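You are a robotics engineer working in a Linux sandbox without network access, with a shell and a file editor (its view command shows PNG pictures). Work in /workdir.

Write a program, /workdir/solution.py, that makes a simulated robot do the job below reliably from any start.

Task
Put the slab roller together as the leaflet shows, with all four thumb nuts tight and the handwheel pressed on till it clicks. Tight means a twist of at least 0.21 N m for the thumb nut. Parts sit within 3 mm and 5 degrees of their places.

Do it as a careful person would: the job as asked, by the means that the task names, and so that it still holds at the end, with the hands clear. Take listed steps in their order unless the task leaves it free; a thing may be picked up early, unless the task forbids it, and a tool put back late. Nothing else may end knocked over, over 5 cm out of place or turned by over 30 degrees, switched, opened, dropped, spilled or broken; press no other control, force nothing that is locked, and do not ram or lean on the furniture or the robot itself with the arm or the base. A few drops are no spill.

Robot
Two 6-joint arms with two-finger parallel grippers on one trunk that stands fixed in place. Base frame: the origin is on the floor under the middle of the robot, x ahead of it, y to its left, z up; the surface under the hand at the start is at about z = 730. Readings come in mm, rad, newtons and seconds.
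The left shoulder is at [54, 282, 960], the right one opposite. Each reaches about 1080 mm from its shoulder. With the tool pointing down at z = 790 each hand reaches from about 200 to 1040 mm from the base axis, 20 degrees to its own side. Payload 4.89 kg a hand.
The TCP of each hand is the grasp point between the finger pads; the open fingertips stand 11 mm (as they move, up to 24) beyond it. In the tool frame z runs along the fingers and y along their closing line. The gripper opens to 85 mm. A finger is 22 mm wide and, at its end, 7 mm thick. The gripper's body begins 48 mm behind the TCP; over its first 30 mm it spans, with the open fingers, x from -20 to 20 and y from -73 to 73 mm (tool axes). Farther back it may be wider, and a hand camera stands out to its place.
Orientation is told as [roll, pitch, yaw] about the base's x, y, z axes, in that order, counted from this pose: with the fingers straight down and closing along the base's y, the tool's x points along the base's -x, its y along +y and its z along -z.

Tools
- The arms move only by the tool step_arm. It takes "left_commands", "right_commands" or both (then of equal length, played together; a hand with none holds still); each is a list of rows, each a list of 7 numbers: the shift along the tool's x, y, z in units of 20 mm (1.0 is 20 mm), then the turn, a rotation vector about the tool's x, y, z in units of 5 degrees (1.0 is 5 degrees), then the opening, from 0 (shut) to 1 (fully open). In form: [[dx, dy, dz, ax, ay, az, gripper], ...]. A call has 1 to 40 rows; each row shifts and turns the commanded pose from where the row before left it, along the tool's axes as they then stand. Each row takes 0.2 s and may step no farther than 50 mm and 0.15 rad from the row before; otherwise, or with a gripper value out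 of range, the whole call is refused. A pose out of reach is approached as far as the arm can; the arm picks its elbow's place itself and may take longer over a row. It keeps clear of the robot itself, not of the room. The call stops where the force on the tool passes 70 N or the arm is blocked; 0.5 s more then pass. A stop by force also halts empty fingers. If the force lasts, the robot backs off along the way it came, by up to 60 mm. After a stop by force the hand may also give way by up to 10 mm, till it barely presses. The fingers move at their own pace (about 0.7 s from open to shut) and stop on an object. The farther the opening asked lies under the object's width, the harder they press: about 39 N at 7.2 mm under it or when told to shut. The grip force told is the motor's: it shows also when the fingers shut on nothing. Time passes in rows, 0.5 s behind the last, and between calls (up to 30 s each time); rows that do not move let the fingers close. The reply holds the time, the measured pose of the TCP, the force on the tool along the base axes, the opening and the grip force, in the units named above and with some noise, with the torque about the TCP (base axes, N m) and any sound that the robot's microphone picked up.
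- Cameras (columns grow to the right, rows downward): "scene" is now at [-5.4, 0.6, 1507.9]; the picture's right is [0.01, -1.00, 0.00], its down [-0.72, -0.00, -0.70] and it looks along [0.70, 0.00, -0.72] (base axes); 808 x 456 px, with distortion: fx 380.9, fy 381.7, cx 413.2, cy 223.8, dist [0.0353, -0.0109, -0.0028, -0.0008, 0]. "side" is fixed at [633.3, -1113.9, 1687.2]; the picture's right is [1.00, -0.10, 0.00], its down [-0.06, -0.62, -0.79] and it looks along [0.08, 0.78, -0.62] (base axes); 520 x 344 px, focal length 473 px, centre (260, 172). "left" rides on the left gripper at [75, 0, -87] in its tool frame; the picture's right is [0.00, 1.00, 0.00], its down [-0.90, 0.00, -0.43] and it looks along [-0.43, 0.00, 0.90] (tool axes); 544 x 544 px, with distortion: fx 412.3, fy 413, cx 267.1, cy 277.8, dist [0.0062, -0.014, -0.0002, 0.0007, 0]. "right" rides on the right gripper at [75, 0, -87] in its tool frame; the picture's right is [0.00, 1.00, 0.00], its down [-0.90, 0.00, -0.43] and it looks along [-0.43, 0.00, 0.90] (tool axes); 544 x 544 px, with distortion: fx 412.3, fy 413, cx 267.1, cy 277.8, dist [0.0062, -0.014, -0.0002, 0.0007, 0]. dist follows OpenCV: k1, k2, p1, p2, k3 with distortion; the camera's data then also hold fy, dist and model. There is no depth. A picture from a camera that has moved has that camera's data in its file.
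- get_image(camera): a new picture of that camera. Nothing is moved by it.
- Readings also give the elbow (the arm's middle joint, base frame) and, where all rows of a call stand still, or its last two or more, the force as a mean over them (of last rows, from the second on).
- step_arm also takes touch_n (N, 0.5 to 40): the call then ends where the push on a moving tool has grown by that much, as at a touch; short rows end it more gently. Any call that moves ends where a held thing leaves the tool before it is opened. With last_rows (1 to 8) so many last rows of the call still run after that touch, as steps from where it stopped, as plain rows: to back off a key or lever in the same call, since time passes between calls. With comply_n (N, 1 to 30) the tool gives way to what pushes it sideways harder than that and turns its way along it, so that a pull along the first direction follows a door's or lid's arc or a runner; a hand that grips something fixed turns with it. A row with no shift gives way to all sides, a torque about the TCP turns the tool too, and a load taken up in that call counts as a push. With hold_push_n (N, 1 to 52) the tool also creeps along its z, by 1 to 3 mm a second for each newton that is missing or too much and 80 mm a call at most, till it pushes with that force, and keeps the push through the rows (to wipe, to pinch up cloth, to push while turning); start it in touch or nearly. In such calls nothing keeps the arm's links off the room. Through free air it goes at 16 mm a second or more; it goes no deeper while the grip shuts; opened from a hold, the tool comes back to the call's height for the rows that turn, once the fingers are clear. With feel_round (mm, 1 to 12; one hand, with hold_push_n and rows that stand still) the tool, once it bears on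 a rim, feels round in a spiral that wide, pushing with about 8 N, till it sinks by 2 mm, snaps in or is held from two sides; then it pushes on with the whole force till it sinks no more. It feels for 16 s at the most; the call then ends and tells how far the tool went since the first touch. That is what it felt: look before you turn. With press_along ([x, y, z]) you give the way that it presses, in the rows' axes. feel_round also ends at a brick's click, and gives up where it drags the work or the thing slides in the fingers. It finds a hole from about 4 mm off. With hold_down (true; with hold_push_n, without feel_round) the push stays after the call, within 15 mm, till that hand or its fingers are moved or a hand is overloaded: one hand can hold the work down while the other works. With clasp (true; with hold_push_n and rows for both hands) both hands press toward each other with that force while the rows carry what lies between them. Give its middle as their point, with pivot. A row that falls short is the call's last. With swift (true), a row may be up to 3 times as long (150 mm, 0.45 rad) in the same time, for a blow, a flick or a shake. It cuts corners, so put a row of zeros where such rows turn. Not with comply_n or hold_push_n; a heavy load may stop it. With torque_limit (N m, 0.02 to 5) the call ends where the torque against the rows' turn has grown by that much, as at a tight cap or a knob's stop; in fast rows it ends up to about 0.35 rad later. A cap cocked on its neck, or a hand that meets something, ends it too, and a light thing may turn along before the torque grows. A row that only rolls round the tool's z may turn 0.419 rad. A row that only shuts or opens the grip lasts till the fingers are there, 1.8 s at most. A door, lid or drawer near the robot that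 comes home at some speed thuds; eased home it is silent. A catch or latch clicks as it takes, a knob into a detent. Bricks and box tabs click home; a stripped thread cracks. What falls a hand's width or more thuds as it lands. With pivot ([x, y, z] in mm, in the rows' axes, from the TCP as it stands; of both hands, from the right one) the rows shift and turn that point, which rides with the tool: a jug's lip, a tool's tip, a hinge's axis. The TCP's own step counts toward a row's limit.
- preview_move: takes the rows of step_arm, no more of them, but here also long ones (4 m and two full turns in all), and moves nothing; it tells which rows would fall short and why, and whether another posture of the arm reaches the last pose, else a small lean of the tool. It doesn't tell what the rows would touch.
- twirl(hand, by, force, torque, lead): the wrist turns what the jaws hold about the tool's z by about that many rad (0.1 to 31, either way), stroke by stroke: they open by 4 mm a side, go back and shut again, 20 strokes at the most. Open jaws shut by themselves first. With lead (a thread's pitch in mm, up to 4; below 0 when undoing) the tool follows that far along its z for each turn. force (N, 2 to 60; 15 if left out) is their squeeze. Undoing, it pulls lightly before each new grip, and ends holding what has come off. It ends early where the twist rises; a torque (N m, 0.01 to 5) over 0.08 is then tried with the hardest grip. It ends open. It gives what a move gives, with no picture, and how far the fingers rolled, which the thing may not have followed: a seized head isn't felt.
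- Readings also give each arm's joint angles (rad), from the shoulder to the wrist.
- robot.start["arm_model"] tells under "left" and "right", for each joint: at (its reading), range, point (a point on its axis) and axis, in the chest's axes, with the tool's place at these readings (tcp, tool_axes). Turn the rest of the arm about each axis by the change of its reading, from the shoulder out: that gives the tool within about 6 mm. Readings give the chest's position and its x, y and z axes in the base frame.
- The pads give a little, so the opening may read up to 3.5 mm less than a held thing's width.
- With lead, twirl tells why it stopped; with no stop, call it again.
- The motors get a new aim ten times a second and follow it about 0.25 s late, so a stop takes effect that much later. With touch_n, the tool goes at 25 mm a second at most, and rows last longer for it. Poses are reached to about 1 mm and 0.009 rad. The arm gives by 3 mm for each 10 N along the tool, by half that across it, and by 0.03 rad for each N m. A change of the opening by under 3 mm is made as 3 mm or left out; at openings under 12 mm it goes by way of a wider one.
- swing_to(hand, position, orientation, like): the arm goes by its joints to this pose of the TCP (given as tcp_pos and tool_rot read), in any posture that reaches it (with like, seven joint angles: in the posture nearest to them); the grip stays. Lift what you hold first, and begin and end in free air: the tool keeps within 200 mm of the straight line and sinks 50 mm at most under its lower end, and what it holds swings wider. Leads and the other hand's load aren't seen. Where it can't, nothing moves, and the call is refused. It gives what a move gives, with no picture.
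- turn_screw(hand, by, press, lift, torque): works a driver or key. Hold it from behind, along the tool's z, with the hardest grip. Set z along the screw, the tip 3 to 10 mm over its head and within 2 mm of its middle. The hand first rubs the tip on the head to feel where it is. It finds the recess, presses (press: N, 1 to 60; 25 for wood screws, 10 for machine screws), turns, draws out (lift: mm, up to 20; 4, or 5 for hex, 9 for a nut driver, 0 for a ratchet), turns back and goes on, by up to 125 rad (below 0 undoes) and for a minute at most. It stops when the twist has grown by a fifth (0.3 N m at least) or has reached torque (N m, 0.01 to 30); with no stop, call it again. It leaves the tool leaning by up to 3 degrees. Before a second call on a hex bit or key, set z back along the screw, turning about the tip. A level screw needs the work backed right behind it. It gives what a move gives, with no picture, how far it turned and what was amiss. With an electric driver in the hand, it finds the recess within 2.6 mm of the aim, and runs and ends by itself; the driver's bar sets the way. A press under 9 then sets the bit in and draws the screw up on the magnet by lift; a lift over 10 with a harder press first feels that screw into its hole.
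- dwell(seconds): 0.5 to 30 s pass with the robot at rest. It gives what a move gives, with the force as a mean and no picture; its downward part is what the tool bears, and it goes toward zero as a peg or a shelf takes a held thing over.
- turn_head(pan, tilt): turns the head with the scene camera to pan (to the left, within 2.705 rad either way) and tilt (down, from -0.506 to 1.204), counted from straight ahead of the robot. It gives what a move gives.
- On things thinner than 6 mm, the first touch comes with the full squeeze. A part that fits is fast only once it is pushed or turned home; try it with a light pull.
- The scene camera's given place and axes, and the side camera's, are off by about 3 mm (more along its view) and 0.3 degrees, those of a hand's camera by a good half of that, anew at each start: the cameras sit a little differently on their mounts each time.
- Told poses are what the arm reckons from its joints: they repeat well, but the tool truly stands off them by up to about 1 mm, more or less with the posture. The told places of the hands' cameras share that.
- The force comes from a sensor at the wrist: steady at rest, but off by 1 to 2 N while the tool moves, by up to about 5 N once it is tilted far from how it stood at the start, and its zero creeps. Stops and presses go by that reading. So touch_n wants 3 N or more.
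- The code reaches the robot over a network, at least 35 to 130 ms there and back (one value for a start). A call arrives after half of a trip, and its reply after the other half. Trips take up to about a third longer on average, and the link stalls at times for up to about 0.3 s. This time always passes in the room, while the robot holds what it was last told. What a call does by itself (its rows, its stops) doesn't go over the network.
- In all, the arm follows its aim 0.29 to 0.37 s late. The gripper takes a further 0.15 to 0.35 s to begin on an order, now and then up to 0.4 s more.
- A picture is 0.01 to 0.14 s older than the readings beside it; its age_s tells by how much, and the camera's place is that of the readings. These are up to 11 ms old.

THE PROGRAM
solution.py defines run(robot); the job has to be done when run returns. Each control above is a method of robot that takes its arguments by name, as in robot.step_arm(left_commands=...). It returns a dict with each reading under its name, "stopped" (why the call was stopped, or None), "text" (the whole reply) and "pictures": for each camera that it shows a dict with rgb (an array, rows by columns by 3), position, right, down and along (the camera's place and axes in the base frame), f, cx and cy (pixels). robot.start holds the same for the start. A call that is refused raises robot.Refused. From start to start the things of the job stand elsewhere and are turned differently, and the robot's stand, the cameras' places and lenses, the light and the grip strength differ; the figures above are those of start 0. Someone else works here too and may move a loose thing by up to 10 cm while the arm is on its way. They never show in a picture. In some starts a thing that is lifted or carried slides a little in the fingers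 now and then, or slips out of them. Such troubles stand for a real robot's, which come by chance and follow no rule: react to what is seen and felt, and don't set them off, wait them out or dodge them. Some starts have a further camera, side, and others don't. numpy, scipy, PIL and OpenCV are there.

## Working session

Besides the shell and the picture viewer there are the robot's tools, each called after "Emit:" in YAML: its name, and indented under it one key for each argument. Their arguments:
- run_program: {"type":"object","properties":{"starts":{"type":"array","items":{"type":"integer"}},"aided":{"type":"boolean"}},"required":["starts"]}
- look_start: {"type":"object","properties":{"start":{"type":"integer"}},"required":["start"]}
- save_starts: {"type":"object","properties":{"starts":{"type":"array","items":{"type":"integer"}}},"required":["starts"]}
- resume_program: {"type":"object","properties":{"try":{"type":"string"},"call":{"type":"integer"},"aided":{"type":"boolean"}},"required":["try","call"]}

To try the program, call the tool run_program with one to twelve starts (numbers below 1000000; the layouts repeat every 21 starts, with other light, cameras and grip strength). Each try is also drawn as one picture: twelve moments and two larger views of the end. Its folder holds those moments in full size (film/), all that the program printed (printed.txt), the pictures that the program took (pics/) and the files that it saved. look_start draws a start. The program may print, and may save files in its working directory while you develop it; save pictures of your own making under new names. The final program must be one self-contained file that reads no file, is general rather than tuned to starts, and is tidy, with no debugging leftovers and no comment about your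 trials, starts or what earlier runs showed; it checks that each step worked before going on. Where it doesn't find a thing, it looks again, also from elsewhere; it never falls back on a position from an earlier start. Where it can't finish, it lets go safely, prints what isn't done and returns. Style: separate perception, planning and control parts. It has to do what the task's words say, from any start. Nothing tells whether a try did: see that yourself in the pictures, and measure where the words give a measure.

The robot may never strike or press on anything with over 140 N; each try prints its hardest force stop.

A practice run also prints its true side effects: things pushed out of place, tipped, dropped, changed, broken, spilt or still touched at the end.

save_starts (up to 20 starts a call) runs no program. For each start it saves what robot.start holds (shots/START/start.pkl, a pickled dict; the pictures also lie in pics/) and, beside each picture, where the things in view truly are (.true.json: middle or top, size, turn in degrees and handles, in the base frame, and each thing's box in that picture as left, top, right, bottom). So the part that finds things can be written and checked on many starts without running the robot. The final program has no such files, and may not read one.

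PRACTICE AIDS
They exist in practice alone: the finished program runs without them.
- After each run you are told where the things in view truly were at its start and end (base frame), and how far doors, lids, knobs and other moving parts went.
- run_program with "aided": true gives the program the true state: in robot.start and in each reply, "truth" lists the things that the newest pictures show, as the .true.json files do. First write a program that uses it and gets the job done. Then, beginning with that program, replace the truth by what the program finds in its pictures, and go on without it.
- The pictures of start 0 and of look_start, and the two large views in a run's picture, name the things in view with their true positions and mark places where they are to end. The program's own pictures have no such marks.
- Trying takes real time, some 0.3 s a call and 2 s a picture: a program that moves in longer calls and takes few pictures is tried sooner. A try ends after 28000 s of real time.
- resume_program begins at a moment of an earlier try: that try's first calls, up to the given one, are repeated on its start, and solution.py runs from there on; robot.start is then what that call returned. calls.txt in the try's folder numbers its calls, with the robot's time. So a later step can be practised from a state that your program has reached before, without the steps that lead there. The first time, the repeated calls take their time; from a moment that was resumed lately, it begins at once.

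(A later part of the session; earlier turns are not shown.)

```bash
cd /workdir; cat src/c_perception.py
```

```text
# =====================================================================================
# Perception.  Colours tell roughly where a thing is; its edges then tell exactly.
# =====================================================================================

DEGREE = math.pi / 180
RESTING = vec(6, 6, 1.0, 0.4 * DEGREE, 0.4 * DEGREE, 6 * DEGREE)
ANYHOW = vec(6, 6, 6, 12 * DEGREE, 12 * DEGREE, 12 * DEGREE)
STEADY = vec(0.4, 0.4, 0.3, 0.04 * DEGREE, 0.04 * DEGREE, 0.08 * DEGREE)


def ramp(values, low, high):
    return np.clip((values - low) / (high - low), 0, 1)


class Lens:
    """What has been learnt about one camera: how it sits on its mount, its arm's error, its colour cast."""

    def __init__(self):
        self.mount = np.eye(4)
        self.offset = np.zeros(3)
        self.cast = vec(0.05, 0.045)


class View:
    """One picture, freed of distortion, with its camera.  opening is given for a hand's camera."""

    def __init__(self, picture, lens, opening=None):
        self.lens, self.opening = lens, opening
        self.focal, self.centre = vec(picture["f"], picture.get("fy", picture["f"])), vec(picture["cx"], picture["cy"])
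        K = np.array([[self.focal[0], 0, self.centre[0]], [0, self.focal[1], self.centre[1]], [0, 0, 1]])
        rgb = np.ascontiguousarray(picture["rgb"], np.uint8)
        self.size = np.array(rgb.shape[1::-1])
        maps = cv2.initUndistortRectifyMap(K, vec(*picture.get("dist", np.zeros(5))), None, K, rgb.shape[1::-1],
                                           cv2.CV_32FC1)
        self.rgb = cv2.remap(rgb, *maps, cv2.INTER_CUBIC, borderMode=cv2.BORDER_REPLICATE)
        u, _, vt = np.linalg.svd(np.array([picture["right"], picture["down"], picture["along"]], float).T)
        self.told = pose(picture["position"], u @ vt)

    @property
    def T(self):
        return shifted(self.told @ self.lens.mount, self.lens.offset)

    @property
    def tool(self):
        return shifted(self.told @ inverse(HAND_CAMERA), self.lens.offset)

    @property
    def blinds(self):
        return [] if self.opening is None else [(hand_shape(round(self.opening), whole=False), self.tool)]

    def project(self, points):
        """Pixels and depths of points."""
        q = apply(inverse(self.T), points)
        return q[..., :2] / np.maximum(q[..., 2:], 1.0) * self.focal + self.centre, q[..., 2]

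    def shows(self, points, border=4):
        uv, depth = self.project(points)
        return (depth > 25) & (uv > border).all(-1) & (uv < self.size - 1 - border).all(-1)

    def sees(self, points, others):
        """Which points are in the picture and hidden neither by the hand nor by other things."""
        seen, eye = self.shows(points), self.T[:3, 3]
        for things, grow in ((others, -0.3), (self.blinds, 1.0)):
            for shape, T in things:
                if not seen.any():
                    break
                back = inverse(T)
                local, local_eye = apply(back, points[seen]), apply(back, eye)
                if ((np.minimum(local.min(0), local_eye) < shape.bounds[1]).all()
                        and (np.maximum(local.max(0), local_eye) > shape.bounds[0]).all()):
                    seen[seen] = ~shape.hides(local_eye, local, grow)
        return seen

    def read(self, image, points):
        """An image's values at points; those outside of the picture get its border's."""
        camera = inverse(self.T)
        q = camera[:3, :3].astype(np.float32) @ points.reshape(-1, 3).T.astype(np.float32)
        q += camera[:3, 3:].astype(np.float32)
        depth = np.maximum(q[2], 1)
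        u, v = (np.clip(q[i] / depth * float(self.focal[i]) + float(self.centre[i] + 0.5), 0,
                        int(self.size[i]) - 1).astype(np.int32) for i in range(2))
        return image.take(v * int(self.size[0]) + u).reshape(points.shape[:-1])

    def cover(self, things):
        """The mask of the pixels that things cover."""
        mask = np.zeros(self.rgb.shape[:2], np.uint8)
        for shape, T in things:
            for corners in shape.hulls():
                uv, depth = self.project(apply(T, corners))
                if depth.min() > 10:
                    cv2.fillConvexPoly(mask, cv2.convexHull(np.clip(uv, -9000, 9000).round().astype(np.int32)), 1)
        return cv2.dilate(mask, np.ones((3, 3), np.uint8)) > 0

    def tints(self):
        """Red over green, green over blue (both without the cast) and brightness, as logarithms."""
        q = np.log(cv2.GaussianBlur(self.rgb, (0, 0), 0.9).astype(np.float32) + 4)
        return (q[..., 0] - q[..., 1] - np.float32(self.lens.cast[0]),
                q[..., 1] - q[..., 2] - np.float32(self.lens.cast[1]), np.maximum(np.maximum(q[..., 0], q[..., 1]), q[..., 2]))

    def learn_cast(self):
        """Take the commonest near-grey in the picture for true grey."""
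        rg, gb, bright = (a[::3, ::3] for a in self.tints())
        lit = (bright > math.log(80)) & (bright < math.log(225))
        tints, grey = np.c_[rg[lit], gb[lit]], np.zeros(2)
        for width in (0.1, 0.07, 0.05, 0.03):
            near = tints[np.abs(tints - grey).max(1) < width]
            if len(near) > 300:
                grey = np.median(near, 0)
        self.lens.cast = self.lens.cast + grey

    def colour(self, name):
        """For each pixel, how well it fits a colour, from 0 to 1."""
        rg, gb, bright = self.tints()
        grey = ramp(np.maximum(np.abs(rg) * 1.2, np.abs(gb)), 0.17, 0.08)
        tan = ramp(gb, 0.08, 0.15) * ramp(gb, 0.42, 0.32) * ramp(rg, -0.04, 0.03) * ramp(rg, 0.3, 0.2)
        ground = bright[(np.maximum(grey, tan) > 0.5) & (bright > math.log(65))][::7]
        bright = bright - (np.median(ground) if ground.size > 70 else math.log(130))
        if name == "blue":
            return ramp(rg + gb, -0.1, -0.28)
        if name == "red":
            return ramp(rg, 0.3, 0.55) * ramp(gb - 0.7 * rg, 0.1, -0.1)
        if name == "orange":
            return ramp(rg, 0.2, 0.35) * ramp(gb - 0.7 * rg, -0.1, 0.1)
        if name == "yellow":
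            return ramp(gb, 0.33, 0.5) * ramp(rg - 0.2 * gb, 0.25, 0.12)
        if name == "dark":
            return np.maximum(grey, ramp(bright, -0.9, -1.5) * ramp(np.abs(rg + gb), 0.4, 0.2)) * ramp(bright, 0, -0.6)
        if name == "pale":
            return grey * ramp(bright, -0.75, 0.15)
        return tan

    def edges_across(self, uv, normals, radius):
        """The three clearest edges along each normal: their offsets in pixels and their strengths."""
        def slopes(image, offsets):
            total = 0
            for aside in (-1.5, 0, 1.5):
                at = (uv[:, None] + normals[:, None] * offsets[..., None]
                      + aside * normals[:, None, ::-1] * (-1, 1)).astype(np.float32)
                total = total + cv2.remap(image, at[..., 0], at[..., 1], cv2.INTER_CUBIC,
                                          borderMode=cv2.BORDER_REPLICATE)
            return np.linalg.norm(total[:, 2:] - total[:, :-2], axis=2) / 3

        rows = np.arange(len(uv))[:, None]
        steps = np.arange(-radius - 1, radius + 1.01, 0.5)
        slope = slopes(self.smooth, np.tile(steps, (len(uv), 1)))
        peaks = np.where((slope[:, 1:-1] >= slope[:, :-2]) & (slope[:, 1:-1] > slope[:, 2:]), slope[:, 1:-1], 0)
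        best = np.argsort(-np.minimum(peaks, 20) + 0.02 * np.abs(steps[2:-2]), axis=1)[:, :3]
        offsets, strengths = steps[2:-2][best], peaks[rows, best]
        if radius <= 4:
            # Blur acts on light, not on pixel values, so only there does an edge keep its place.
            fine = np.arange(-2, 2.01, 0.5)
            for k in range(2):
                slope = slopes(self.light, offsets[:, k, None] + fine)
                i = slope[:, 1:-1].argmax(1)[:, None] + 1
                a, b, c = (slope[rows, i + j][:, 0] for j in (-1, 0, 1))
                offsets[:, k] += fine[i[:, 0] + 1] + np.clip(0.25 * (a - c) / np.minimum(a - 2 * b + c, -1e-9),
                                                             -0.25, 0.25)
        return offsets, strengths

    def smooth(self):
        return cv2.GaussianBlur(self.rgb.astype(np.float32), (0, 0), 0.7)

    def light(self):
        return cv2.GaussianBlur((self.rgb.astype(np.float32) / 255) ** 2.1, (0, 0), 0.7)


class Outline:
    """The visible edge points of a shape in one view, with the picture's edges near each."""

    def __init__(self, view, shape, T, others, radius, on_hand=False):
        self.view = view
        local, tangents = shape.edges(apply(inverse(T), view.T[:3, 3]))
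        points = apply(T, local)
        uv, depth = view.project(points)
        along = view.project(points + 0.1 * tangents @ T[:3, :3].T)[0] - uv
        length = np.linalg.norm(along, axis=1)
        keep = view.shows(points) if on_hand else view.sees(points, [(shape, T)] + others)
        keep &= length * depth / view.focal[0] > 0.025
        self.local, self.uv = local[keep], uv[keep]
        self.normals = along[keep, ::-1] * (-1, 1) / length[keep, None]
        if len(self.local):
            self.offsets, strengths = view.edges_across(self.uv, self.normals, radius)
            self.trust = ramp(strengths, 1.5, 9.0)
            self.clear = strengths > 2.5

    def misfits(self, T):
        moved = ((self.view.project(apply(T, self.local))[0] - self.uv) * self.normals).sum(1)
        return self.offsets - moved[:, None]

    def pull(self, T, blur):
        """Each point's misfit, its weight, and its derivatives by the shape's and the camera's pose."""
        misfits = self.misfits(T)
        weights = self.trust * np.exp(-0.5 * (misfits / blur) ** 2)
        total = weights.sum(1)
        misfit = (weights * misfits).sum(1) / (total + 1e-9)
        points, camera = apply(T, self.local), self.view.T
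        q = apply(inverse(camera), points)
        g = self.normals * self.view.focal / q[:, 2:]
        g = np.c_[g, -(g * q[:, :2]).sum(1) / q[:, 2]]
        outer = g @ camera[:3, :3].T
        return (misfit, total / (total + 0.25) / max(blur, 1.0) ** 2,
                np.c_[outer, np.cross(points - T[:3, 3], outer)], -np.c_[g, np.cross(q, g)])

    def matched(self, T):
        return (self.clear & (np.abs(self.misfits(T)) < 0.8)).any(1)


def outlines(views, shape, T, others, radius, on_hand=False):
    found = (Outline(view, shape, T, others, radius, on_hand) for view in views)
    return [outline for outline in found if len(outline.local)]


def nudged(T, step):
    return pose(T[:3, 3] + step[:3], turn(step[3:]) @ T[:3, :3])


def offset_from(T, start):
    return np.r_[T[:3, 3] - start[:3, 3], turn_of(T[:3, :3] @ start[:3, :3].T)]


def fit_pose(views, shape, T, others, leeway, radii=(10, 4, 2), axes=np.eye(3), expected=None):
    """Move a shape till its edges lie on the pictures'.

    leeway is how far it may be from the expected pose (by default T), along and about axes.
    Returns the pose and the share of its visible edge points that found an edge.
    """
    expected = T if expected is None else expected
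    both = np.kron(np.eye(2), axes)
    prior = both @ np.diag(leeway ** -2.0) @ both.T
    found = []
    for radius in radii:
        found = outlines(views, shape, T, others, radius)
        for blur in np.geomspace(radius * 0.5, max(radius * 0.15, 0.5), 5):
            H, b = prior.copy(), -prior @ offset_from(T, expected)
            for outline in found:
                misfit, weight, J, _ = outline.pull(T, blur)
                H += J.T @ (J * weight[:, None])
                b += J.T @ (weight * misfit)
            T = nudged(T, np.linalg.solve(H, b))
    hits = [outline.matched(T) for outline in found]
    return T, sum(h.sum() for h in hits) / max(sum(len(h) for h in hits), 25)


def calibrate(views, base, others):
    """Fit a hand camera's mount and the base's pose together, by the base and the open fingers."""
    lens, pads, start = views[0].lens, pad_edges(), base
    prior = vec(8, 8, 4, 0.3 * DEGREE, 0.3 * DEGREE, 3 * DEGREE, 2, 2, 3, *[0.2 * DEGREE] * 3) ** -2.0
    for radius in (14, 10, 6, 4, 2, 2):
        found = [(outline, None) for outline in outlines(views, BASE_SHAPE, base, others, radius)]
        for view in views:
            found += [(outline, view.tool) for outline in outlines([view], pads, view.tool, [], radius, True)]
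        for blur in np.geomspace(radius * 0.5, max(radius * 0.15, 0.5), 4):
            H = np.diag(prior)
            b = -prior * np.r_[offset_from(base, start), offset_from(lens.mount, np.eye(4))]
            for outline, tool in found:
                misfit, weight, J, J_mount = outline.pull(base if tool is None else tool, blur)
                J = np.c_[J * (tool is None), J_mount]
                H += J.T @ (J * weight[:, None])
                b += J.T @ (weight * misfit)
            step = np.linalg.solve(H, b)
            base, lens.mount = nudged(base, step[:6]), lens.mount @ pose(step[6:9], turn(step[9:]))
    return fit_pose(views, BASE_SHAPE, base, others, STEADY, (2,))


class Stencil:
    """One colour in several views, without the pixels that known things cover."""

    def __init__(self, views, colour, known):
        self.maps = {}
        for view in views:
            free = ~view.cover(known + view.blinds)
            free[[0, -1]], free[:, [0, -1]] = False, False
            self.maps[view] = (free * (view.colour(colour) + 1j)).astype(np.complex64)

    def share(self, points):
        """The mean colour at each set of points, less where few of them show."""
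        total = sum(view.read(values, points).mean(-1) for view, values in self.maps.items())
        return total.real / (total.imag + 0.1)

    def scorer(self, kind, near):
        """A function that tells how well a part at poses near one fills the colour and ends with it."""
        inside, outside = probes(kind)
        around = {}
        for view in best_views(self.maps, near[:3, 3]):
            eye = apply(inverse(near), view.T[:3, 3])
            around[view] = outside[~kind.shape.hides(eye, 2 * outside - eye, 2.5)][:48]

        def score(places, turns):
            within = without = 0
            for view, points in around.items():
                seen = view.read(self.maps[view], places[:, None] + np.vstack([inside, points]) @ turns.swapaxes(1, 2))
                within, without = within + seen[:, :len(inside)].mean(1), without + seen[:, len(inside):].mean(1)
            return within.real / (within.imag + 0.1) - 0.8 * (without.real + 0.04) / (without.imag + 0.1)

        return score


def best_views(views, point):
    """The few views that show a place from nearest."""
    showing = [view for view in views if view.shows(point, -20)] or list(views)[:1]
    return sorted(showing, key=lambda view: np.linalg.norm(view.T[:3, 3] - point))[:3]


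def spread_out(points, count):
    """So many of the points, each as far as can be from those before it."""
    chosen, distance = [], np.linalg.norm(points, axis=1)
    for _ in range(count):
        chosen.append(points[distance.argmax()])
        away = np.linalg.norm(points - chosen[-1], axis=1)
        distance = np.minimum(distance, away) if len(chosen) > 1 else away
    return np.array(chosen)


@functools.lru_cache(None)
def probes(kind):
    """Points just within a part's coloured body and points a little outside of it."""
    body = Shape()
    body.boxes, body.rods = kind.shape.boxes[:1], kind.shape.rods if kind is WHEEL else kind.shape.rods[:1]
    if body.boxes:
        body.rods = []
    skin, rim = body.skin(8.0), 4.5
    points = np.random.default_rng(0).uniform(skin.min(0) - 2 * rim, skin.max(0) + 2 * rim, (20000, 3))
    depth = body.distance(points)
    return (spread_out(points[(depth < -1.0) & (depth > -4.0)], 56),
            spread_out(points[(depth > rim) & (depth < 1.5 * rim)], 160))


def search(stencil, kind, spots, rests):
    """Poses, the likeliest first, at which a part that rests on one of the spots (a grid) fits the colour."""
    step = np.linalg.norm(spots[1, 0, :2] - spots[0, 0, :2])
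    along, radius, found = heading(spots[1, 0] - spots[0, 0]), int(kind.reach / step) + 5, []
    for rest in rests:
        middles = spots + Z * kind.height(rest)
        colour = stencil.share(middles[:, :, None]).astype(np.float32)
        upright = kind.spin is not None and abs(rest[2, kind.spin]) > 0.99
        yaws = [0.0] if upright else np.arange(0, math.pi, np.clip(7.0 / kind.reach, 0.09, 0.5))
        scores = []
        for yaw in yaws:
            inside = np.zeros((2 * radius + 1,) * 2, np.uint8)
            cells = (probes(kind)[0] @ (turn(Z * yaw) @ rest).T)[:, 1::-1] / step + radius
            cv2.fillConvexPoly(inside, cv2.convexHull(cells.round().astype(np.int32)), 1)
            outside = cv2.dilate(inside, disc(4)) - cv2.dilate(inside, disc(2))
            scores.append(cv2.filter2D(colour, -1, inside / inside.sum() - 0.7 * outside / outside.sum(),
                                       borderType=cv2.BORDER_CONSTANT))
        best, which = np.max(scores, 0), np.argmax(scores, 0)
        for cell in zip(*np.nonzero((best > 0.2) & (best == cv2.dilate(best, disc(3))))):
            found.append((best[cell], pose(middles[cell], turn(Z * (along + yaws[which[cell]])) @ rest)))
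    return [T for _, T in sorted(found, key=lambda option: -option[0])]


def shake(score, T, leeway, axes=np.eye(3)):
    """The best score of the poses within a leeway, and that pose."""
    random, spread, mean = np.random.default_rng(0), leeway.copy(), np.zeros(6)
    for _ in range(7):
        steps = random.normal(mean, spread, (160, 6))
        turns = Rotation.from_rotvec(steps[:, 3:] @ axes.T).as_matrix() @ T[:3, :3]
        scores = score(T[:3, 3] + steps[:, :3] @ axes.T, turns)
        best = steps[np.argsort(0.002 * ((steps / leeway) ** 2).sum(1) - scores)[:16]]
        mean, spread = best.mean(0), 0.7 * best.std(0) + 0.3 * spread
    return np.median(scores), nudged(T, np.r_[axes @ mean[:3], axes @ mean[3:]])


def grid(low, high, z, step):
    """Points over a level rectangle, by x and y."""
    x, y = np.meshgrid(*[np.arange(a, b + 1e-6, step) for a, b in zip(low, high)], indexing="ij")
    return np.stack([x, y, np.full(x.shape, z)], -1)


def disc(radius):
    return cv2.getStructuringElement(cv2.MORPH_ELLIPSE, (2 * radius + 1,) * 2)


def find_base(views):
    """The base's pose from afar, or None."""
    cells = grid((250, -700), (1150, 700), NOMINAL_TABLE + BOARD_THICK + PLATE_THICK, 3)
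    blue = (Stencil(views, "blue", []).share(cells[:, :, None]) > 0.45).astype(np.uint8)
    blue = cv2.morphologyEx(cv2.morphologyEx(blue, cv2.MORPH_CLOSE, disc(4)), cv2.MORPH_OPEN, disc(15))
    count, labels = cv2.connectedComponents(blue)
    orange = Stencil(views, "orange", [])
    strip = np.c_[np.full(20, 3 - PLATE_X), np.linspace(-100, 100, 20), np.zeros(20)]
    best, best_score = None, 0.9
    for label in range(1, count):
        middle, size, angle = cv2.minAreaRect(cells[labels == label][:, :2].astype(np.float32))
        if abs(size[0] + size[1] - 2 * (PLATE_X + PLATE_Y)) > 70:
            continue
        for quarter in range(4):
            T = pose((*middle, cells[0, 0, 2]), turn(Z * (angle * DEGREE + quarter * math.pi / 2)))
            T, share = fit_pose(views, BASE_SHAPE, T, [], RESTING * (1, 1, 2, 0.5, 0.5, 0.5), (4, 3, 2))
            score = share + orange.share(apply(T, strip)[None])[0]
            if score > best_score:
                best, best_score = T, score
    return best


def find_board(overview, views, base, others):
    """The corners of the wooden board's top in the base's frame: (low x, low y), (high x, high y)."""
    cells = grid((-260, -620), (260, 620), -PLATE_THICK, 4)
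    wood = Stencil([overview], "tan", []).share(apply(base, cells)[:, :, None]) > 0.45
    wood = cv2.morphologyEx(wood.astype(np.uint8), cv2.MORPH_OPEN, disc(1))
    wood[(np.abs(cells[..., 0]) < PLATE_X + 20) & (np.abs(cells[..., 1]) < PLATE_Y + 20)] = 1
    wood = cv2.morphologyEx(wood, cv2.MORPH_CLOSE, np.ones((1, 31), np.uint8))
    labels = cv2.connectedComponents(wood, connectivity=4)[1]
    wood = labels == labels[len(labels) // 2, labels.shape[1] // 2]
    corners = np.zeros((2, 2))
    for axis, along in enumerate((cells[:, 0, 0], cells[0, :, 1])):
        counts = wood.sum(1 - axis)
        corners[:, axis] = along[np.flatnonzero(counts > 0.35 * counts.max())[[0, -1]]]
    for end, axis in itertools.product(range(2), range(2)):
        ends = np.c_[corners, [-PLATE_THICK] * 2]
        ends[:, axis] = corners[end, axis]
        side = Shape()
        side.line(*ends)
        leeway = np.where(np.arange(6) == axis, 6.0, 1e-4)
        T, share = fit_pose(views, side, base, others, leeway, (10, 4, 2), base[:3, :3])
        if share > 0.4:
            corners[end, axis] += (inverse(base) @ T)[axis, 3]
    return corners


def find_leaflet(overview, base, board):
    """The pose of the leaflet that stands behind the board, or None: a busy card with a light rim."""
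    bright = overview.tints()[2]
    busy = ramp(cv2.GaussianBlur(np.abs(bright - cv2.GaussianBlur(bright, (0, 0), 2.5)), (0, 0), 2.5), 0.03, 0.08)
    wide, high = LEAFLET_WIDE / 2, LEAFLET_HIGH

    def rim(out):
        along = np.linspace(0.1, 0.9, 8)[:, None]
        corners = np.array([(0, -wide - out, -out), (0, wide + out, -out), (0, wide + out, high + out),
                            (0, -wide - out, high + out)])
        return np.vstack([a + (b - a) * along for a, b in zip(corners, np.roll(corners, 1, 0))])

    def read(image, points, places, turns):
        return overview.read(image, places[:, None] + points @ np.swapaxes(turns, -1, -2))

    def roughly(*poses):
        return (read(busy, rim(-30), *poses) - read(busy, rim(45), *poses)).mean(1)

    def exactly(*poses):
        step = read(bright, rim(-5), *poses) - read(bright, rim(8), *poses)
        return roughly(*poses) + 4 * np.clip(step, -0.1, 0.2).mean(1)

    spots = apply(base, grid((board[1, 0], board[0, 1] + 100), board[1] + (320, 100), -PLATE_THICK - BOARD_THICK, 16))
    spots, options = spots.reshape(-1, 3), []
    for yaw in np.arange(-42, 43, 6) * DEGREE:
        R = base[:3, :3] @ turn(Z * yaw) @ turn(Y * LEAFLET_LEAN)
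        scores = roughly(spots, R)
        options.append((scores.max(), pose(spots[scores.argmax()], R)))
    options = [shake(exactly, T, vec(10, 10, 0.01, 1e-4, 1e-4, 3 * DEGREE))
               for _, T in sorted(options, key=lambda option: -option[0])[:3]]
    score, T = max(options, key=lambda option: option[0])
    return T if score > 0.6 else None
```

```bash
cd /workdir; cat src/d_world.py src/e_planning.py
```

```text
SURE, LIKELY, HOPELESS = 1.27, 1.0, 0.75


class Part:
    """A part of the kit.  T is None while it is missing; seat is set once it is fitted."""

    def __init__(self, kind):
        self.kind, self.T, self.seat = kind, None, None


class World:
    """Where things are, as far as the pictures have shown."""

    def __init__(self, base, board, leaflet):
        self.base, self.board = base, board
        self.fixtures = [(BASE_SHAPE, base)] + ([] if leaflet is None else [(LEAFLET_SHAPE, leaflet)])
        self.parts = [Part(kind) for kind in STEPS for _ in kind.seats]

    def things(self, *without):
        """Shapes and poses of all that is known."""
        return self.fixtures + [(part.kind.shape, part.T) for part in self.parts
                                if part.T is not None and part not in without]

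    def add_stands(self):
        """Take note of the chocks and the holder in which the round parts lie at first."""
        for part in self.parts:
            if part.kind.stand is not None and part.T is not None and part.kind.rest_of(part.T) == 0:
                foot = (*part.T[:2, 3], self.ground(part.T[:3, 3]))
                self.fixtures.append((part.kind.stand, pose(foot, turn(Z * (heading(part.T[:3, 1]) - math.pi / 2)))))

    def of(self, kind):
        return [part for part in self.parts if part.kind is kind]

    def ground(self, points, grow=0.0):
        """The height of the table, the board or the plate under each of the points."""
        q = apply(inverse(self.base), points)[..., :2]
        on_board = ((q > self.board[0] - grow) & (q < self.board[1] + grow)).all(-1)
        on_plate = (np.abs(q) < vec(PLATE_X, PLATE_Y) + grow).all(-1)
        return self.base[2, 3] - PLATE_THICK * ~on_plate - BOARD_THICK * ~on_board

    def lift_off(self, kind, T):
        """How far a part's lowest point stands over the ground."""
        skin = apply(T, kind.skin)
        return (skin[:, 2] - self.ground(skin, -1.0)).min()

    def spots(self, around=None, reach=150.0):
        """A grid of points on the ground, on and around the board or near a place."""
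        low, high = self.board[0] - (60, 90), self.board[1] + (220, 90)
        if around is not None:
            middle = apply(inverse(self.base), around)[:2]
            low, high = middle - reach, middle + reach
        spots = apply(self.base, grid(low, high, 0, 4))
        spots[..., 2] = self.ground(spots, 4.0)
        return spots

    def crowded(self, kind, T, others):
        """Whether a part there would be within something else."""
        inner = apply(T, probes(kind)[0])
        return any((shape.distance(apply(inverse(there), inner)) < -1.5).mean() > 0.08 for shape, there in others)

    def judge(self, stencil, kind, T, others, leeway):
        """Fit a part near T, whichever way round suits best; gives a score up to 1.6 and the pose."""
        views, options, tried = best_views(stencil.maps, T[:3, 3]), [], []
        for flip in half_turns(Z, X):
            start = T @ pose(R=flip)
            if all(gap(kind.nearest(start, other), other)[1] > 0.1 for other in tried):
                tried.append(start)
                fitted, share = fit_pose(views, kind.shape, start, others, leeway, (7, 4, 2))
                colour = stencil.scorer(kind, fitted)(fitted[None, :3, 3], fitted[None, :3, :3])[0]
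                floating = ramp(abs(self.lift_off(kind, fitted)), 2.5, 14.0)
                unusual = kind.rest_of(fitted) != 0
                options.append((share + 0.6 * min(colour / 0.65, 1) - 0.4 * floating - 0.05 * unusual, fitted))
        return max(options, key=lambda option: option[0])

    def examine(self, stencil, kind, T, others):
        """As judge, but where the fit is doubtful it also tries places and leanings nearby."""
        best = self.judge(stencil, kind, T, others, RESTING)
        if not HOPELESS < best[0] < SURE:
            return best
        T, scorer = best[1], stencil.scorer(kind, best[1])
        starts = [T] + [shifted(T, sign * 9 * T[:3, np.ptp(kind.skin, axis=0).argmax()]) for sign in SIGNS]
        if kind.leanings:
            turned_ones = [shake(scorer, pose(T[:3, 3], turn(Z * yaw * math.pi / 4) @ rest), ANYHOW / 2)
                           for rest in kind.leanings + kind.rests[1:2] for yaw in range(8)]
            starts = [T] + [start for _, start in sorted(turned_ones, key=lambda option: -option[0])[:7]]
        for start in starts:
            if best[0] < SURE + 0.05:
                best = max(best, self.judge(stencil, kind, start, others, ANYHOW), key=lambda option: option[0])
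        return best

    def stencil(self, views, kind, others):
        like_base = kind.colour in ("blue", "orange")
        return Stencil(views, kind.colour, [(shape, T) for shape, T in others if (shape is BASE_SHAPE and like_base)
                                            or (shape is not BASE_SHAPE and shape.bounds[1][2] > 5)])

    def find(self, views, kind, around=None):
        """Look for the missing parts of a kind, first in its usual way of lying."""
        missing, doubtful = [part for part in self.of(kind) if part.T is None], []
        stencil = self.stencil(views, kind, self.things()) if missing else None
        for rests in (kind.rests[:1], kind.rests[1:]):
            for T in search(stencil, kind, self.spots(around), rests)[:4 * len(missing) + 3] if missing else ():
                others = self.things()
                if not missing or self.crowded(kind, T, others):
                    continue
                colour, T = shake(stencil.scorer(kind, T), T, RESTING * (1, 1, 0.3, 1, 1, 1))
                if colour < 0.3 or (kind.leanings and any(gap(T, other)[0] < 8 for _, other in doubtful)):
                    continue
                score, T = self.examine(stencil, kind, T, others)
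                note("find", kind.name, round(colour, 2), round(score, 2), apply(inverse(self.base), T[:3, 3]))
                if score < SURE:
                    doubtful.append((score, T))
                elif not self.crowded(kind, T, others):
                    missing.pop().T = T
        for score, T in sorted(doubtful, key=lambda option: -option[0]):
            if missing and score > LIKELY and not self.crowded(kind, T, self.things()):
                missing.pop().T = T

    def review(self, views):
        """Forget the loose parts that the views would show if they were still there."""
        for part in self.parts:
            if part.T is not None and part.seat is None:
                others, points = self.things(part), apply(part.T, probes(part.kind)[0])
                showing = [view for view in views if view.sees(points, others).mean() > 0.7]
                if showing:
                    score, T = self.examine(self.stencil(showing, part.kind, others), part.kind, part.T, others)
                    part.T = T if score > LIKELY else None

    def find_all(self, views, around=None):
        for kind in (GAP, CAP, WHEEL, DRIVEN, GUARD, PLAIN, FEED, LOWER, NUT):
            self.find(views, kind, around)


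# =====================================================================================
# Planning: which hand takes a part how, and by which way it gets there.
# =====================================================================================

MOST_LEAN = 52 * DEGREE
TIGHT, ROOMY, TRAVEL_ROOM = 1.5, 7.0, 16.0
LINK_RADIUS = 60.0

Grip = collections.namedtuple("Grip", "G width cost")  # G is the tool's pose in the part's frame
Stance = collections.namedtuple("Stance", "cost tool opening short")  # short: how far over its place a part is let go
Plan = collections.namedtuple("Plan", "cost arm part grip take put seat")


class Kinematics:
    """An arm's build, to tell beforehand which poses it reaches and where its links then are."""

    def __init__(self, start, side):
        model = start["arm_model"][side]
        chest = pose(start["chest position"], np.transpose(start["chest axes"]))
        moving = [i for i, (low, high) in enumerate(model["range"]) if high > low]
        points, axes = apply(chest, np.array(model["point"])[moving]), np.array(model["axis"])[moving] @ chest[:3, :3].T
        tool, across = chest @ pose(model["tcp"], np.transpose(model["tool_axes"])), axes[1]
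        self.shoulder, self.hand = points[0], (tool[:3, 3] - points[4]) @ tool[:3, 2]
        wrist = tool[:3, 3] - self.hand * tool[:3, 2]
        self.aside, self.link = (wrist - points[0]) @ across, (wrist - points[3]) @ unit(np.cross(across, tool[:3, 2]))
        self.upper, self.fore = (np.linalg.norm(np.cross(points[i + 1] - points[i], across)) for i in (1, 2))
        self.roll_limit = model["range"][-1][1] - 0.08
        self.roll_zero = (math.atan2(across @ tool[:3, 0], across @ tool[:3, 1])
                          - np.sign(axes[-1] @ tool[:3, 2]) * model["at"][-1])

    def _wrist(self, T):
        wrist = T[:3, 3] - self.hand * T[:3, 2]
        out = wrist - self.shoulder
        bearing = heading(out) - math.asin(self.aside / max(math.hypot(*out[:2]), abs(self.aside)))
        across = vec(-math.sin(bearing), math.cos(bearing), 0)
        sideways = vec(across[1] * T[2, 2], -across[0] * T[2, 2], across[0] * T[1, 2] - across[1] * T[0, 2])
        knuckle = wrist - self.link * unit(sideways)
        return wrist, knuckle, knuckle - self.aside * across, across

    def stretch(self, T):
        """How far the arm is stretched out at a pose: 1 is straight."""
        return np.linalg.norm(self._wrist(T)[2] - self.shoulder) / (self.upper + self.fore)

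    def roll(self, T):
        """How far the last joint has turned the tool about its z."""
        across = self._wrist(T)[3]
        return wrap(math.atan2(across @ T[:3, 0], across @ T[:3, 1]) - self.roll_zero)

    def reaches(self, T):
        return 0.3 < self.stretch(T) < 0.991 and abs(self.roll(T)) < self.roll_limit

    def pulled_in(self, T):
        """T, or the pose that the arm still reaches on the way from there to the shoulder."""
        inward = unit((self.shoulder - T[:3, 3]) * (1, 1, 0))
        for _ in range(8):
            excess = (self.stretch(T) - 0.9915) * (self.upper + self.fore)
            if excess < 0:
                break
            T = shifted(T, inward * (excess + 0.5))
        return T

    def links(self, T):
        """Middles of balls that cover the wrist and the near end of the forearm."""
        wrist, knuckle, end, across = self._wrist(T)
        span = min(np.linalg.norm(end - self.shoulder), self.upper + self.fore)
        bend = math.acos(np.clip((span ** 2 + self.fore ** 2 - self.upper ** 2) / (2 * span * self.fore), -1, 1))
        back = turn(across * bend) @ unit(self.shoulder - end)
        return np.array([wrist, (wrist + knuckle) / 2, knuckle, (knuckle + end) / 2, end, end + 80 * back,
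                         end + 160 * back])


class Room:
    """The obstacles as they stand."""

    def __init__(self, world, *without):
        self.world, self.things = world, world.things(*without)
        rim = slab((*world.board[0], -PLATE_THICK - 0.1), (*world.board[1], -PLATE_THICK)).points
        clouds = [apply(T, shape.skin(8.0 if shape is LEAFLET_SHAPE else 4.0)) for shape, T in self.things]
        points = np.vstack(clouds + [apply(world.base, rim)])
        inner = (points[:, 2] < world.ground(points, -3.0) + 0.5)
        self.points = points[~inner].astype(np.float32)
        self.tree = cKDTree(self.points)

    def clearance(self, shape, T, enough):
        """The distance of a shape from everything else, told up to enough."""
        corners = apply(T, shape.corners)
        nearest = min(enough, (corners[:, 2] - self.world.ground(corners)).min())
        if nearest > 0:
            low, high = corners.min(0) - enough, corners.max(0) + enough
            points = self.points[self.points[:, 2] > low[2]]
            for axis in range(2):
                points = points[(points[:, axis] > low[axis]) & (points[:, axis] < high[axis])]
            points = apply(inverse(T), points)
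            points = points[((points > shape.bounds[0] - enough) & (points < shape.bounds[1] + enough)).all(1)]
            if len(points):
                nearest = min(nearest, shape.distance(points).min())
        return nearest

    def arm_clearance(self, arm, T, opening, enough):
        links = arm.kinematics.links(T)
        apart = np.minimum(self.tree.query(links, distance_upper_bound=LINK_RADIUS + enough)[0],
                           links[:, 2] - self.world.ground(links)).min() - LINK_RADIUS
        return apart if apart < 0 else min(apart, self.clearance(hand_shape(round(opening)), T, enough))

    def in_sight(self, eye, points):
        """The share of the points that nothing hides from eye."""
        hidden = np.zeros(len(points), bool)
        for shape, T in self.things:
            hidden |= shape.hides(apply(inverse(T), eye), apply(inverse(T), points))
        return 1 - hidden.mean()

    def free_spots(self, radius):
        """Points on the board around which it is bare for a radius, and by how much more."""
        world = self.world
        spots = apply(world.base, grid(world.board[0] + radius, world.board[1] - radius, -PLATE_THICK, 15))
        spots = spots.reshape(-1, 3)
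        spots = spots[world.ground(spots) < spots[:, 2] + 1]
        standing = self.points[self.points[:, 2] > spots[0, 2] + 1]
        spare = cKDTree(standing[:, :2]).query(spots[:, :2])[0] - radius
        return spots[spare > 0], spare[spare > 0]


def lean_of(T):
    return math.acos(np.clip(-T[2, 2], -1, 1))


@functools.lru_cache(None)
def grips_of(kind):
    """All ways to hold a part, the best first."""
    grips = []
    for (point, across, width, cost), sign, step, bite in itertools.product(kind.pinches, SIGNS, range(24), kind.bites):
        along = turn(across * step * math.pi / 12) @ (-Z if abs(across[2]) < 0.5 else Y)
        if kind is WHEEL and along[2] > -0.99:
            continue
        if kind.spin is not None and (sign < 0 if kind is NUT else along[2] > 0 and kind is not WHEEL):
            continue
        R = np.c_[np.cross(sign * across, along), sign * across, along]
        G = pose(point - along * (fingertip(width) - bite), R)
        palm = apply(inverse(G), kind.skin)
        if not ((palm[:, 2] < -44) & (np.abs(palm[:, 0]) < 23)).any() and palm[:, 2].min() > -78:
            grips.append(Grip(G, width, cost + 0.5 * kind.bites.index(bite)))
    return sorted(grips, key=lambda grip: grip.cost)


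def stance_costs(arm, tools):
    """What speaks against each tool pose before obstacles are looked at; those out of question are left out."""
    options, tools = [], [T for T in tools if T[2, 2] < -math.cos(MOST_LEAN)]
    now = arm.kinematics.roll(arm.tcp) if tools else 0.0
    for T in tools:
        if arm.kinematics.reaches(T):
            options.append(((lean_of(T) / (30 * DEGREE)) ** 2 + float(ramp(arm.kinematics.stretch(T), 0.96, 0.99))
                            + 0.08 * abs(arm.kinematics.roll(T) - now), T))
    return sorted(options, key=lambda option: option[0])


def best_stance(room, arm, grip, options, spares, shorts, worst):
    """The best of the options at which the fingers can open and shut, if it costs less than worst."""
    best = None
    for (cost, T), short in sorted(itertools.product(options, shorts), key=lambda pair: pair[0][0] + pair[1] / 12):
        cost += short / 12
        if cost >= worst:
            break
        T = shifted(T, Z * short)
        apart = room.arm_clearance(arm, T, grip.width, ROOMY)
        for index, spare in enumerate(spares if apart > TIGHT else ()):
            opening = min(grip.width + spare, FULL_OPENING)
            least = min(apart, room.clearance(hand_shape(round(opening)), T, ROOMY))
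            total = cost + 0.5 * index + 2.5 * float(ramp(least, ROOMY, TIGHT)) ** 2
            if least > TIGHT and total < worst and (lean_of(T) < 0.1 or TIGHT < min(
                    room.clearance(hand_shape(round(opening)), shifted(T, by * 18), ROOMY) for by in (Z, -T[:3, 2]))):
                best, worst = Stance(total, T, opening, short), total
            if least >= apart:
                break
    return best


def take_options(arm, part, grip):
    tools = np.array(part.kind.alike(part.T) if part.kind.spin is not None else [part.T]) @ grip.G
    return [(cost, T) for cost, T in stance_costs(arm, tools) if arm.kinematics.reaches(shifted(T, Z * 25))]


def plan_take(room, arm, grip, options, worst):
    return best_stance(room, arm, grip, options, (14, 9, 6), (0,), worst)


def best_plan(world, arms, parts, puts_of, shorts, seat, worst):
    """The cheapest way to take one of the parts and put it down at one of puts_of(arm, part, grip)."""
    best, rooms, options, puts = None, {part: Room(world, part) for part in parts}, [], {}
    for part, arm, grip in itertools.product(parts, arms, grips_of(parts[0].kind)):
        takes = take_options(arm, part, grip)
        if takes:
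            far = np.linalg.norm(part.T[:2, 3] - arm.kinematics.shoulder[:2]) / 1000
            options.append((grip.cost + far + 0.3 * arm.parked, takes, part, arm, grip))
    for cost, takes, part, arm, grip in sorted(options, key=lambda option: option[0] + option[1][0][0]):
        if cost + takes[0][0] >= worst:
            break
        key = (arm, id(grip), part if seat is None else None)
        if key not in puts:
            puts[key] = best_stance(rooms[part], arm, grip, puts_of(arm, part, grip), (8, 4), shorts,
                                    worst - cost - takes[0][0])
        take = puts[key] and plan_take(rooms[part], arm, grip, takes, worst - cost - puts[key].cost)
        if take:
            worst = cost + take.cost + puts[key].cost
            best = Plan(worst, arm, part, grip, take, puts[key], seat)
    return best


def seat_options(world, arm, kind, grip, seat):
    """The tool poses, with their costs, that bring a part into its seat."""
    tools = np.array(kind.alike(world.base @ seat)) @ grip.G
    tools = tools[tools[:, 2, 2] < -math.cos(2 * DEGREE if kind is NUT else 40 * DEGREE)]
    return [(cost, T) for cost, T in stance_costs(arm, tools)
            if arm.kinematics.reaches(shifted(T, way_in(world, kind) * -(kind.entry + 12)))]


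def way_in(world, kind):
    return world.base[:3, 1] if kind is WHEEL else -Z


def plan_seating(world, arms, parts, seat):
    """A plan that takes one of the parts straight to a seat, or None."""
    shorts = {LOWER: range(12, 33, 5), GAP: (0, 6, 12), FEED: (0, 7, 20, 30)}.get(parts[0].kind, (0,))
    return best_plan(world, arms, parts, lambda arm, part, grip: seat_options(world, arm, part.kind, grip, seat),
                     shorts, seat, 10.0)


def resting_places(world, arms, part, seat, count=5):
    """A few bare spots on the board, from which a hand that reaches the seat can take the part."""
    kind = part.kind
    able = [arm for arm in arms if any(seat_options(world, arm, kind, grip, seat) for grip in grips_of(kind))] or arms
    spots, spare = Room(world, part).free_spots(0.8 * kind.reach + 8)
    near = part.T[:3, 3] if part.T is not None else world.base[:3, 3]
    costs = np.linalg.norm(spots - near, axis=1) / 400 + 1.5 * ramp(spare, 55, 0)
    costs += [20 * max(0, min(arm.kinematics.stretch(tool_pose(spot + Z * 100)) for arm in able) - 0.94)
              for spot in spots]
    chosen = []
    for i in np.argsort(costs):
        if len(chosen) < count and all(np.linalg.norm(spots[i] - spot) > 60 for _, spot in chosen):
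            chosen.append((costs[i], spots[i]))
    return chosen


def resting_options(arm, kind, grip, places, now):
    """The tool poses, with their costs, that lay a part down a step nearer to its usual way of lying."""
    options = []
    for index, rest in enumerate(kind.rests[:2 if now is None or now > 1 else 1]):
        turns = np.array([T[:3, :3] for T in kind.alike(pose(R=rest))]) @ grip.G[:3, :3]
        R = turns[turns[:, 2, 2].argmin()] @ grip.G[:3, :3].T
        if (R @ grip.G[:3, 2])[2] < -math.cos(MOST_LEAN):
            for cost, spot in places:
                tools = [pose(spot + Z * kind.height(R), turn(Z * yaw * math.pi / 6) @ R) @ grip.G for yaw in range(12)]
                options += [(cost + 3 * index + more, T) for more, T in stance_costs(arm, tools)]
    return sorted(options, key=lambda option: option[0])


def plan_resting(world, arms, parts, seat):
    """A plan that lays one of the parts down where and how it is better to take, or None."""
    places = {part: resting_places(world, arms, part, seat) for part in parts}
    return best_plan(world, arms, parts, lambda arm, part, grip: resting_options(
        arm, part.kind, grip, places[part], part.kind.rest_of(part.T)), (0, 2.5, 5), None, 20.0)


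def between(A, B, speed, roll=None):
    """Poses on the straight way to B, a row apart; roll is about how far the tool is to spin on it."""
    tip = swing(A[:3, 2], B[:3, 2])
    spin = heading(A[:3, :3].T @ turn(-tip) @ B[:3, 0])
    if roll is not None:
        spin = roll + wrap(spin - roll)
    turning = math.hypot(spin, np.linalg.norm(tip))
    count = max(1, math.ceil(np.linalg.norm(B[:3, 3] - A[:3, 3]) / speed - 1e-6), math.ceil(turning / 0.145))
    return [pose(A[:3, 3] + s * (B[:3, 3] - A[:3, 3]), turn(tip * s) @ A[:3, :3] @ turn(Z * spin * s))
            for s in np.arange(1, count + 1) / count]


def nearest_on(poses, point):
    """The pose on a path that lies nearest to a point."""
    options = []
    for A, B in zip(poses, poses[1:]):
        way = B[:3, 3] - A[:3, 3]
        s = np.clip((point - A[:3, 3]) @ way / max(way @ way, 1e-9), 0, 1)
        options.append(nudged(A, s * offset_from(B, A)))
    return min(options, key=lambda T: np.linalg.norm(T[:3, 3] - point))


def plan_route(room, arm, start, goal, opening, load, speed):
    """The lowest clear way up, across and down to a goal, as poses a row apart, or None.

    load is the shape that the hand holds and its pose in the tool's frame, or None.
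    """
    def apart(T):
        nearest = room.arm_clearance(arm, T, opening, TRAVEL_ROOM)
        return nearest if load is None else min(nearest, room.clearance(load[0], T @ load[1], TRAVEL_ROOM))

    def leg(A, B, step, roll=None):
        return [kinematics.pulled_in(T) for T in between(A, B, step, roll)]

    def upright_leg_is_clear(end, top):
        least = min(apart(end), ROOMY) - 0.7
        return all(apart(T) > (least if np.linalg.norm((T - end)[:2, 3]) < 0.5 else min(least + 3, ROOMY))
                   for T in leg(end, top, 20.0))

    kinematics = arm.kinematics
    roll = kinematics.roll(goal) - kinematics.roll(start)
    low, high = sorted((start[2, 3], goal[2, 3]))
    for level in np.arange(low, max(high, room.world.base[2, 3] + 340) + 25, 25):
        tops = [shifted(T, Z * max(0, level - T[2, 3])) for T in (start, goal)]
        if (all(apart(T) > TRAVEL_ROOM - 0.1 for T in [kinematics.pulled_in(tops[0])] + leg(*tops, 24.0, roll))
                and all(upright_leg_is_clear(end, top) for end, top in zip((start, goal), tops) if top[2, 3] > end[2, 3])):
            return ((leg(start, tops[0], speed) if level > start[2, 3] else []) + leg(*tops, speed, roll)
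                    + (leg(tops[1], goal, speed) if level > goal[2, 3] else []))
    return None


def look_pose(target, yaw, distance, lean=0.0):
    """The tool's pose whose camera has the target in the middle of its picture."""
    T = tool_pose((0, 0, 0), yaw, lean)
    return shifted(T, target - apply(T @ HAND_CAMERA, Z * distance))


def plan_look(room, arm, points, wanted, opening=FULL_OPENING, unlike=()):
    """A pose like the wanted one, in reach and in the clear, from which the camera sees the points, or None.

    Its line of sight differs from those of the poses in unlike.
    """
    target = points.mean(0)
    distance = np.linalg.norm(apply(wanted, HAND_CAMERA[:3, 3]) - target)
    options = [wanted] + [look_pose(target, yaw * math.pi / 6, distance + more, lean * DEGREE)
                          for yaw in range(12) for lean in (-35, -18, 0, 18) for more in (0, 50, 110)]
    best, worst = None, np.inf
    for cost, T in sorted(((gap(T, wanted)[0] / 150 + gap(T, wanted)[1], T) for T in options), key=lambda o: o[0]):
        if cost >= worst:
            break
        sight = unit(apply(T, HAND_CAMERA[:3, 3]) - target)
        if (arm.kinematics.reaches(T) and room.arm_clearance(arm, T, opening, TRAVEL_ROOM) > (ROOMY if T is wanted else 15)
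                and all(sight @ unit(apply(other, HAND_CAMERA[:3, 3]) - target) < 0.88 for other in unlike)):
            cost += 8 * max(0, 0.8 - room.in_sight(apply(T, HAND_CAMERA[:3, 3]), points))
            if cost < worst:
                best, worst = T, cost
    return best
```

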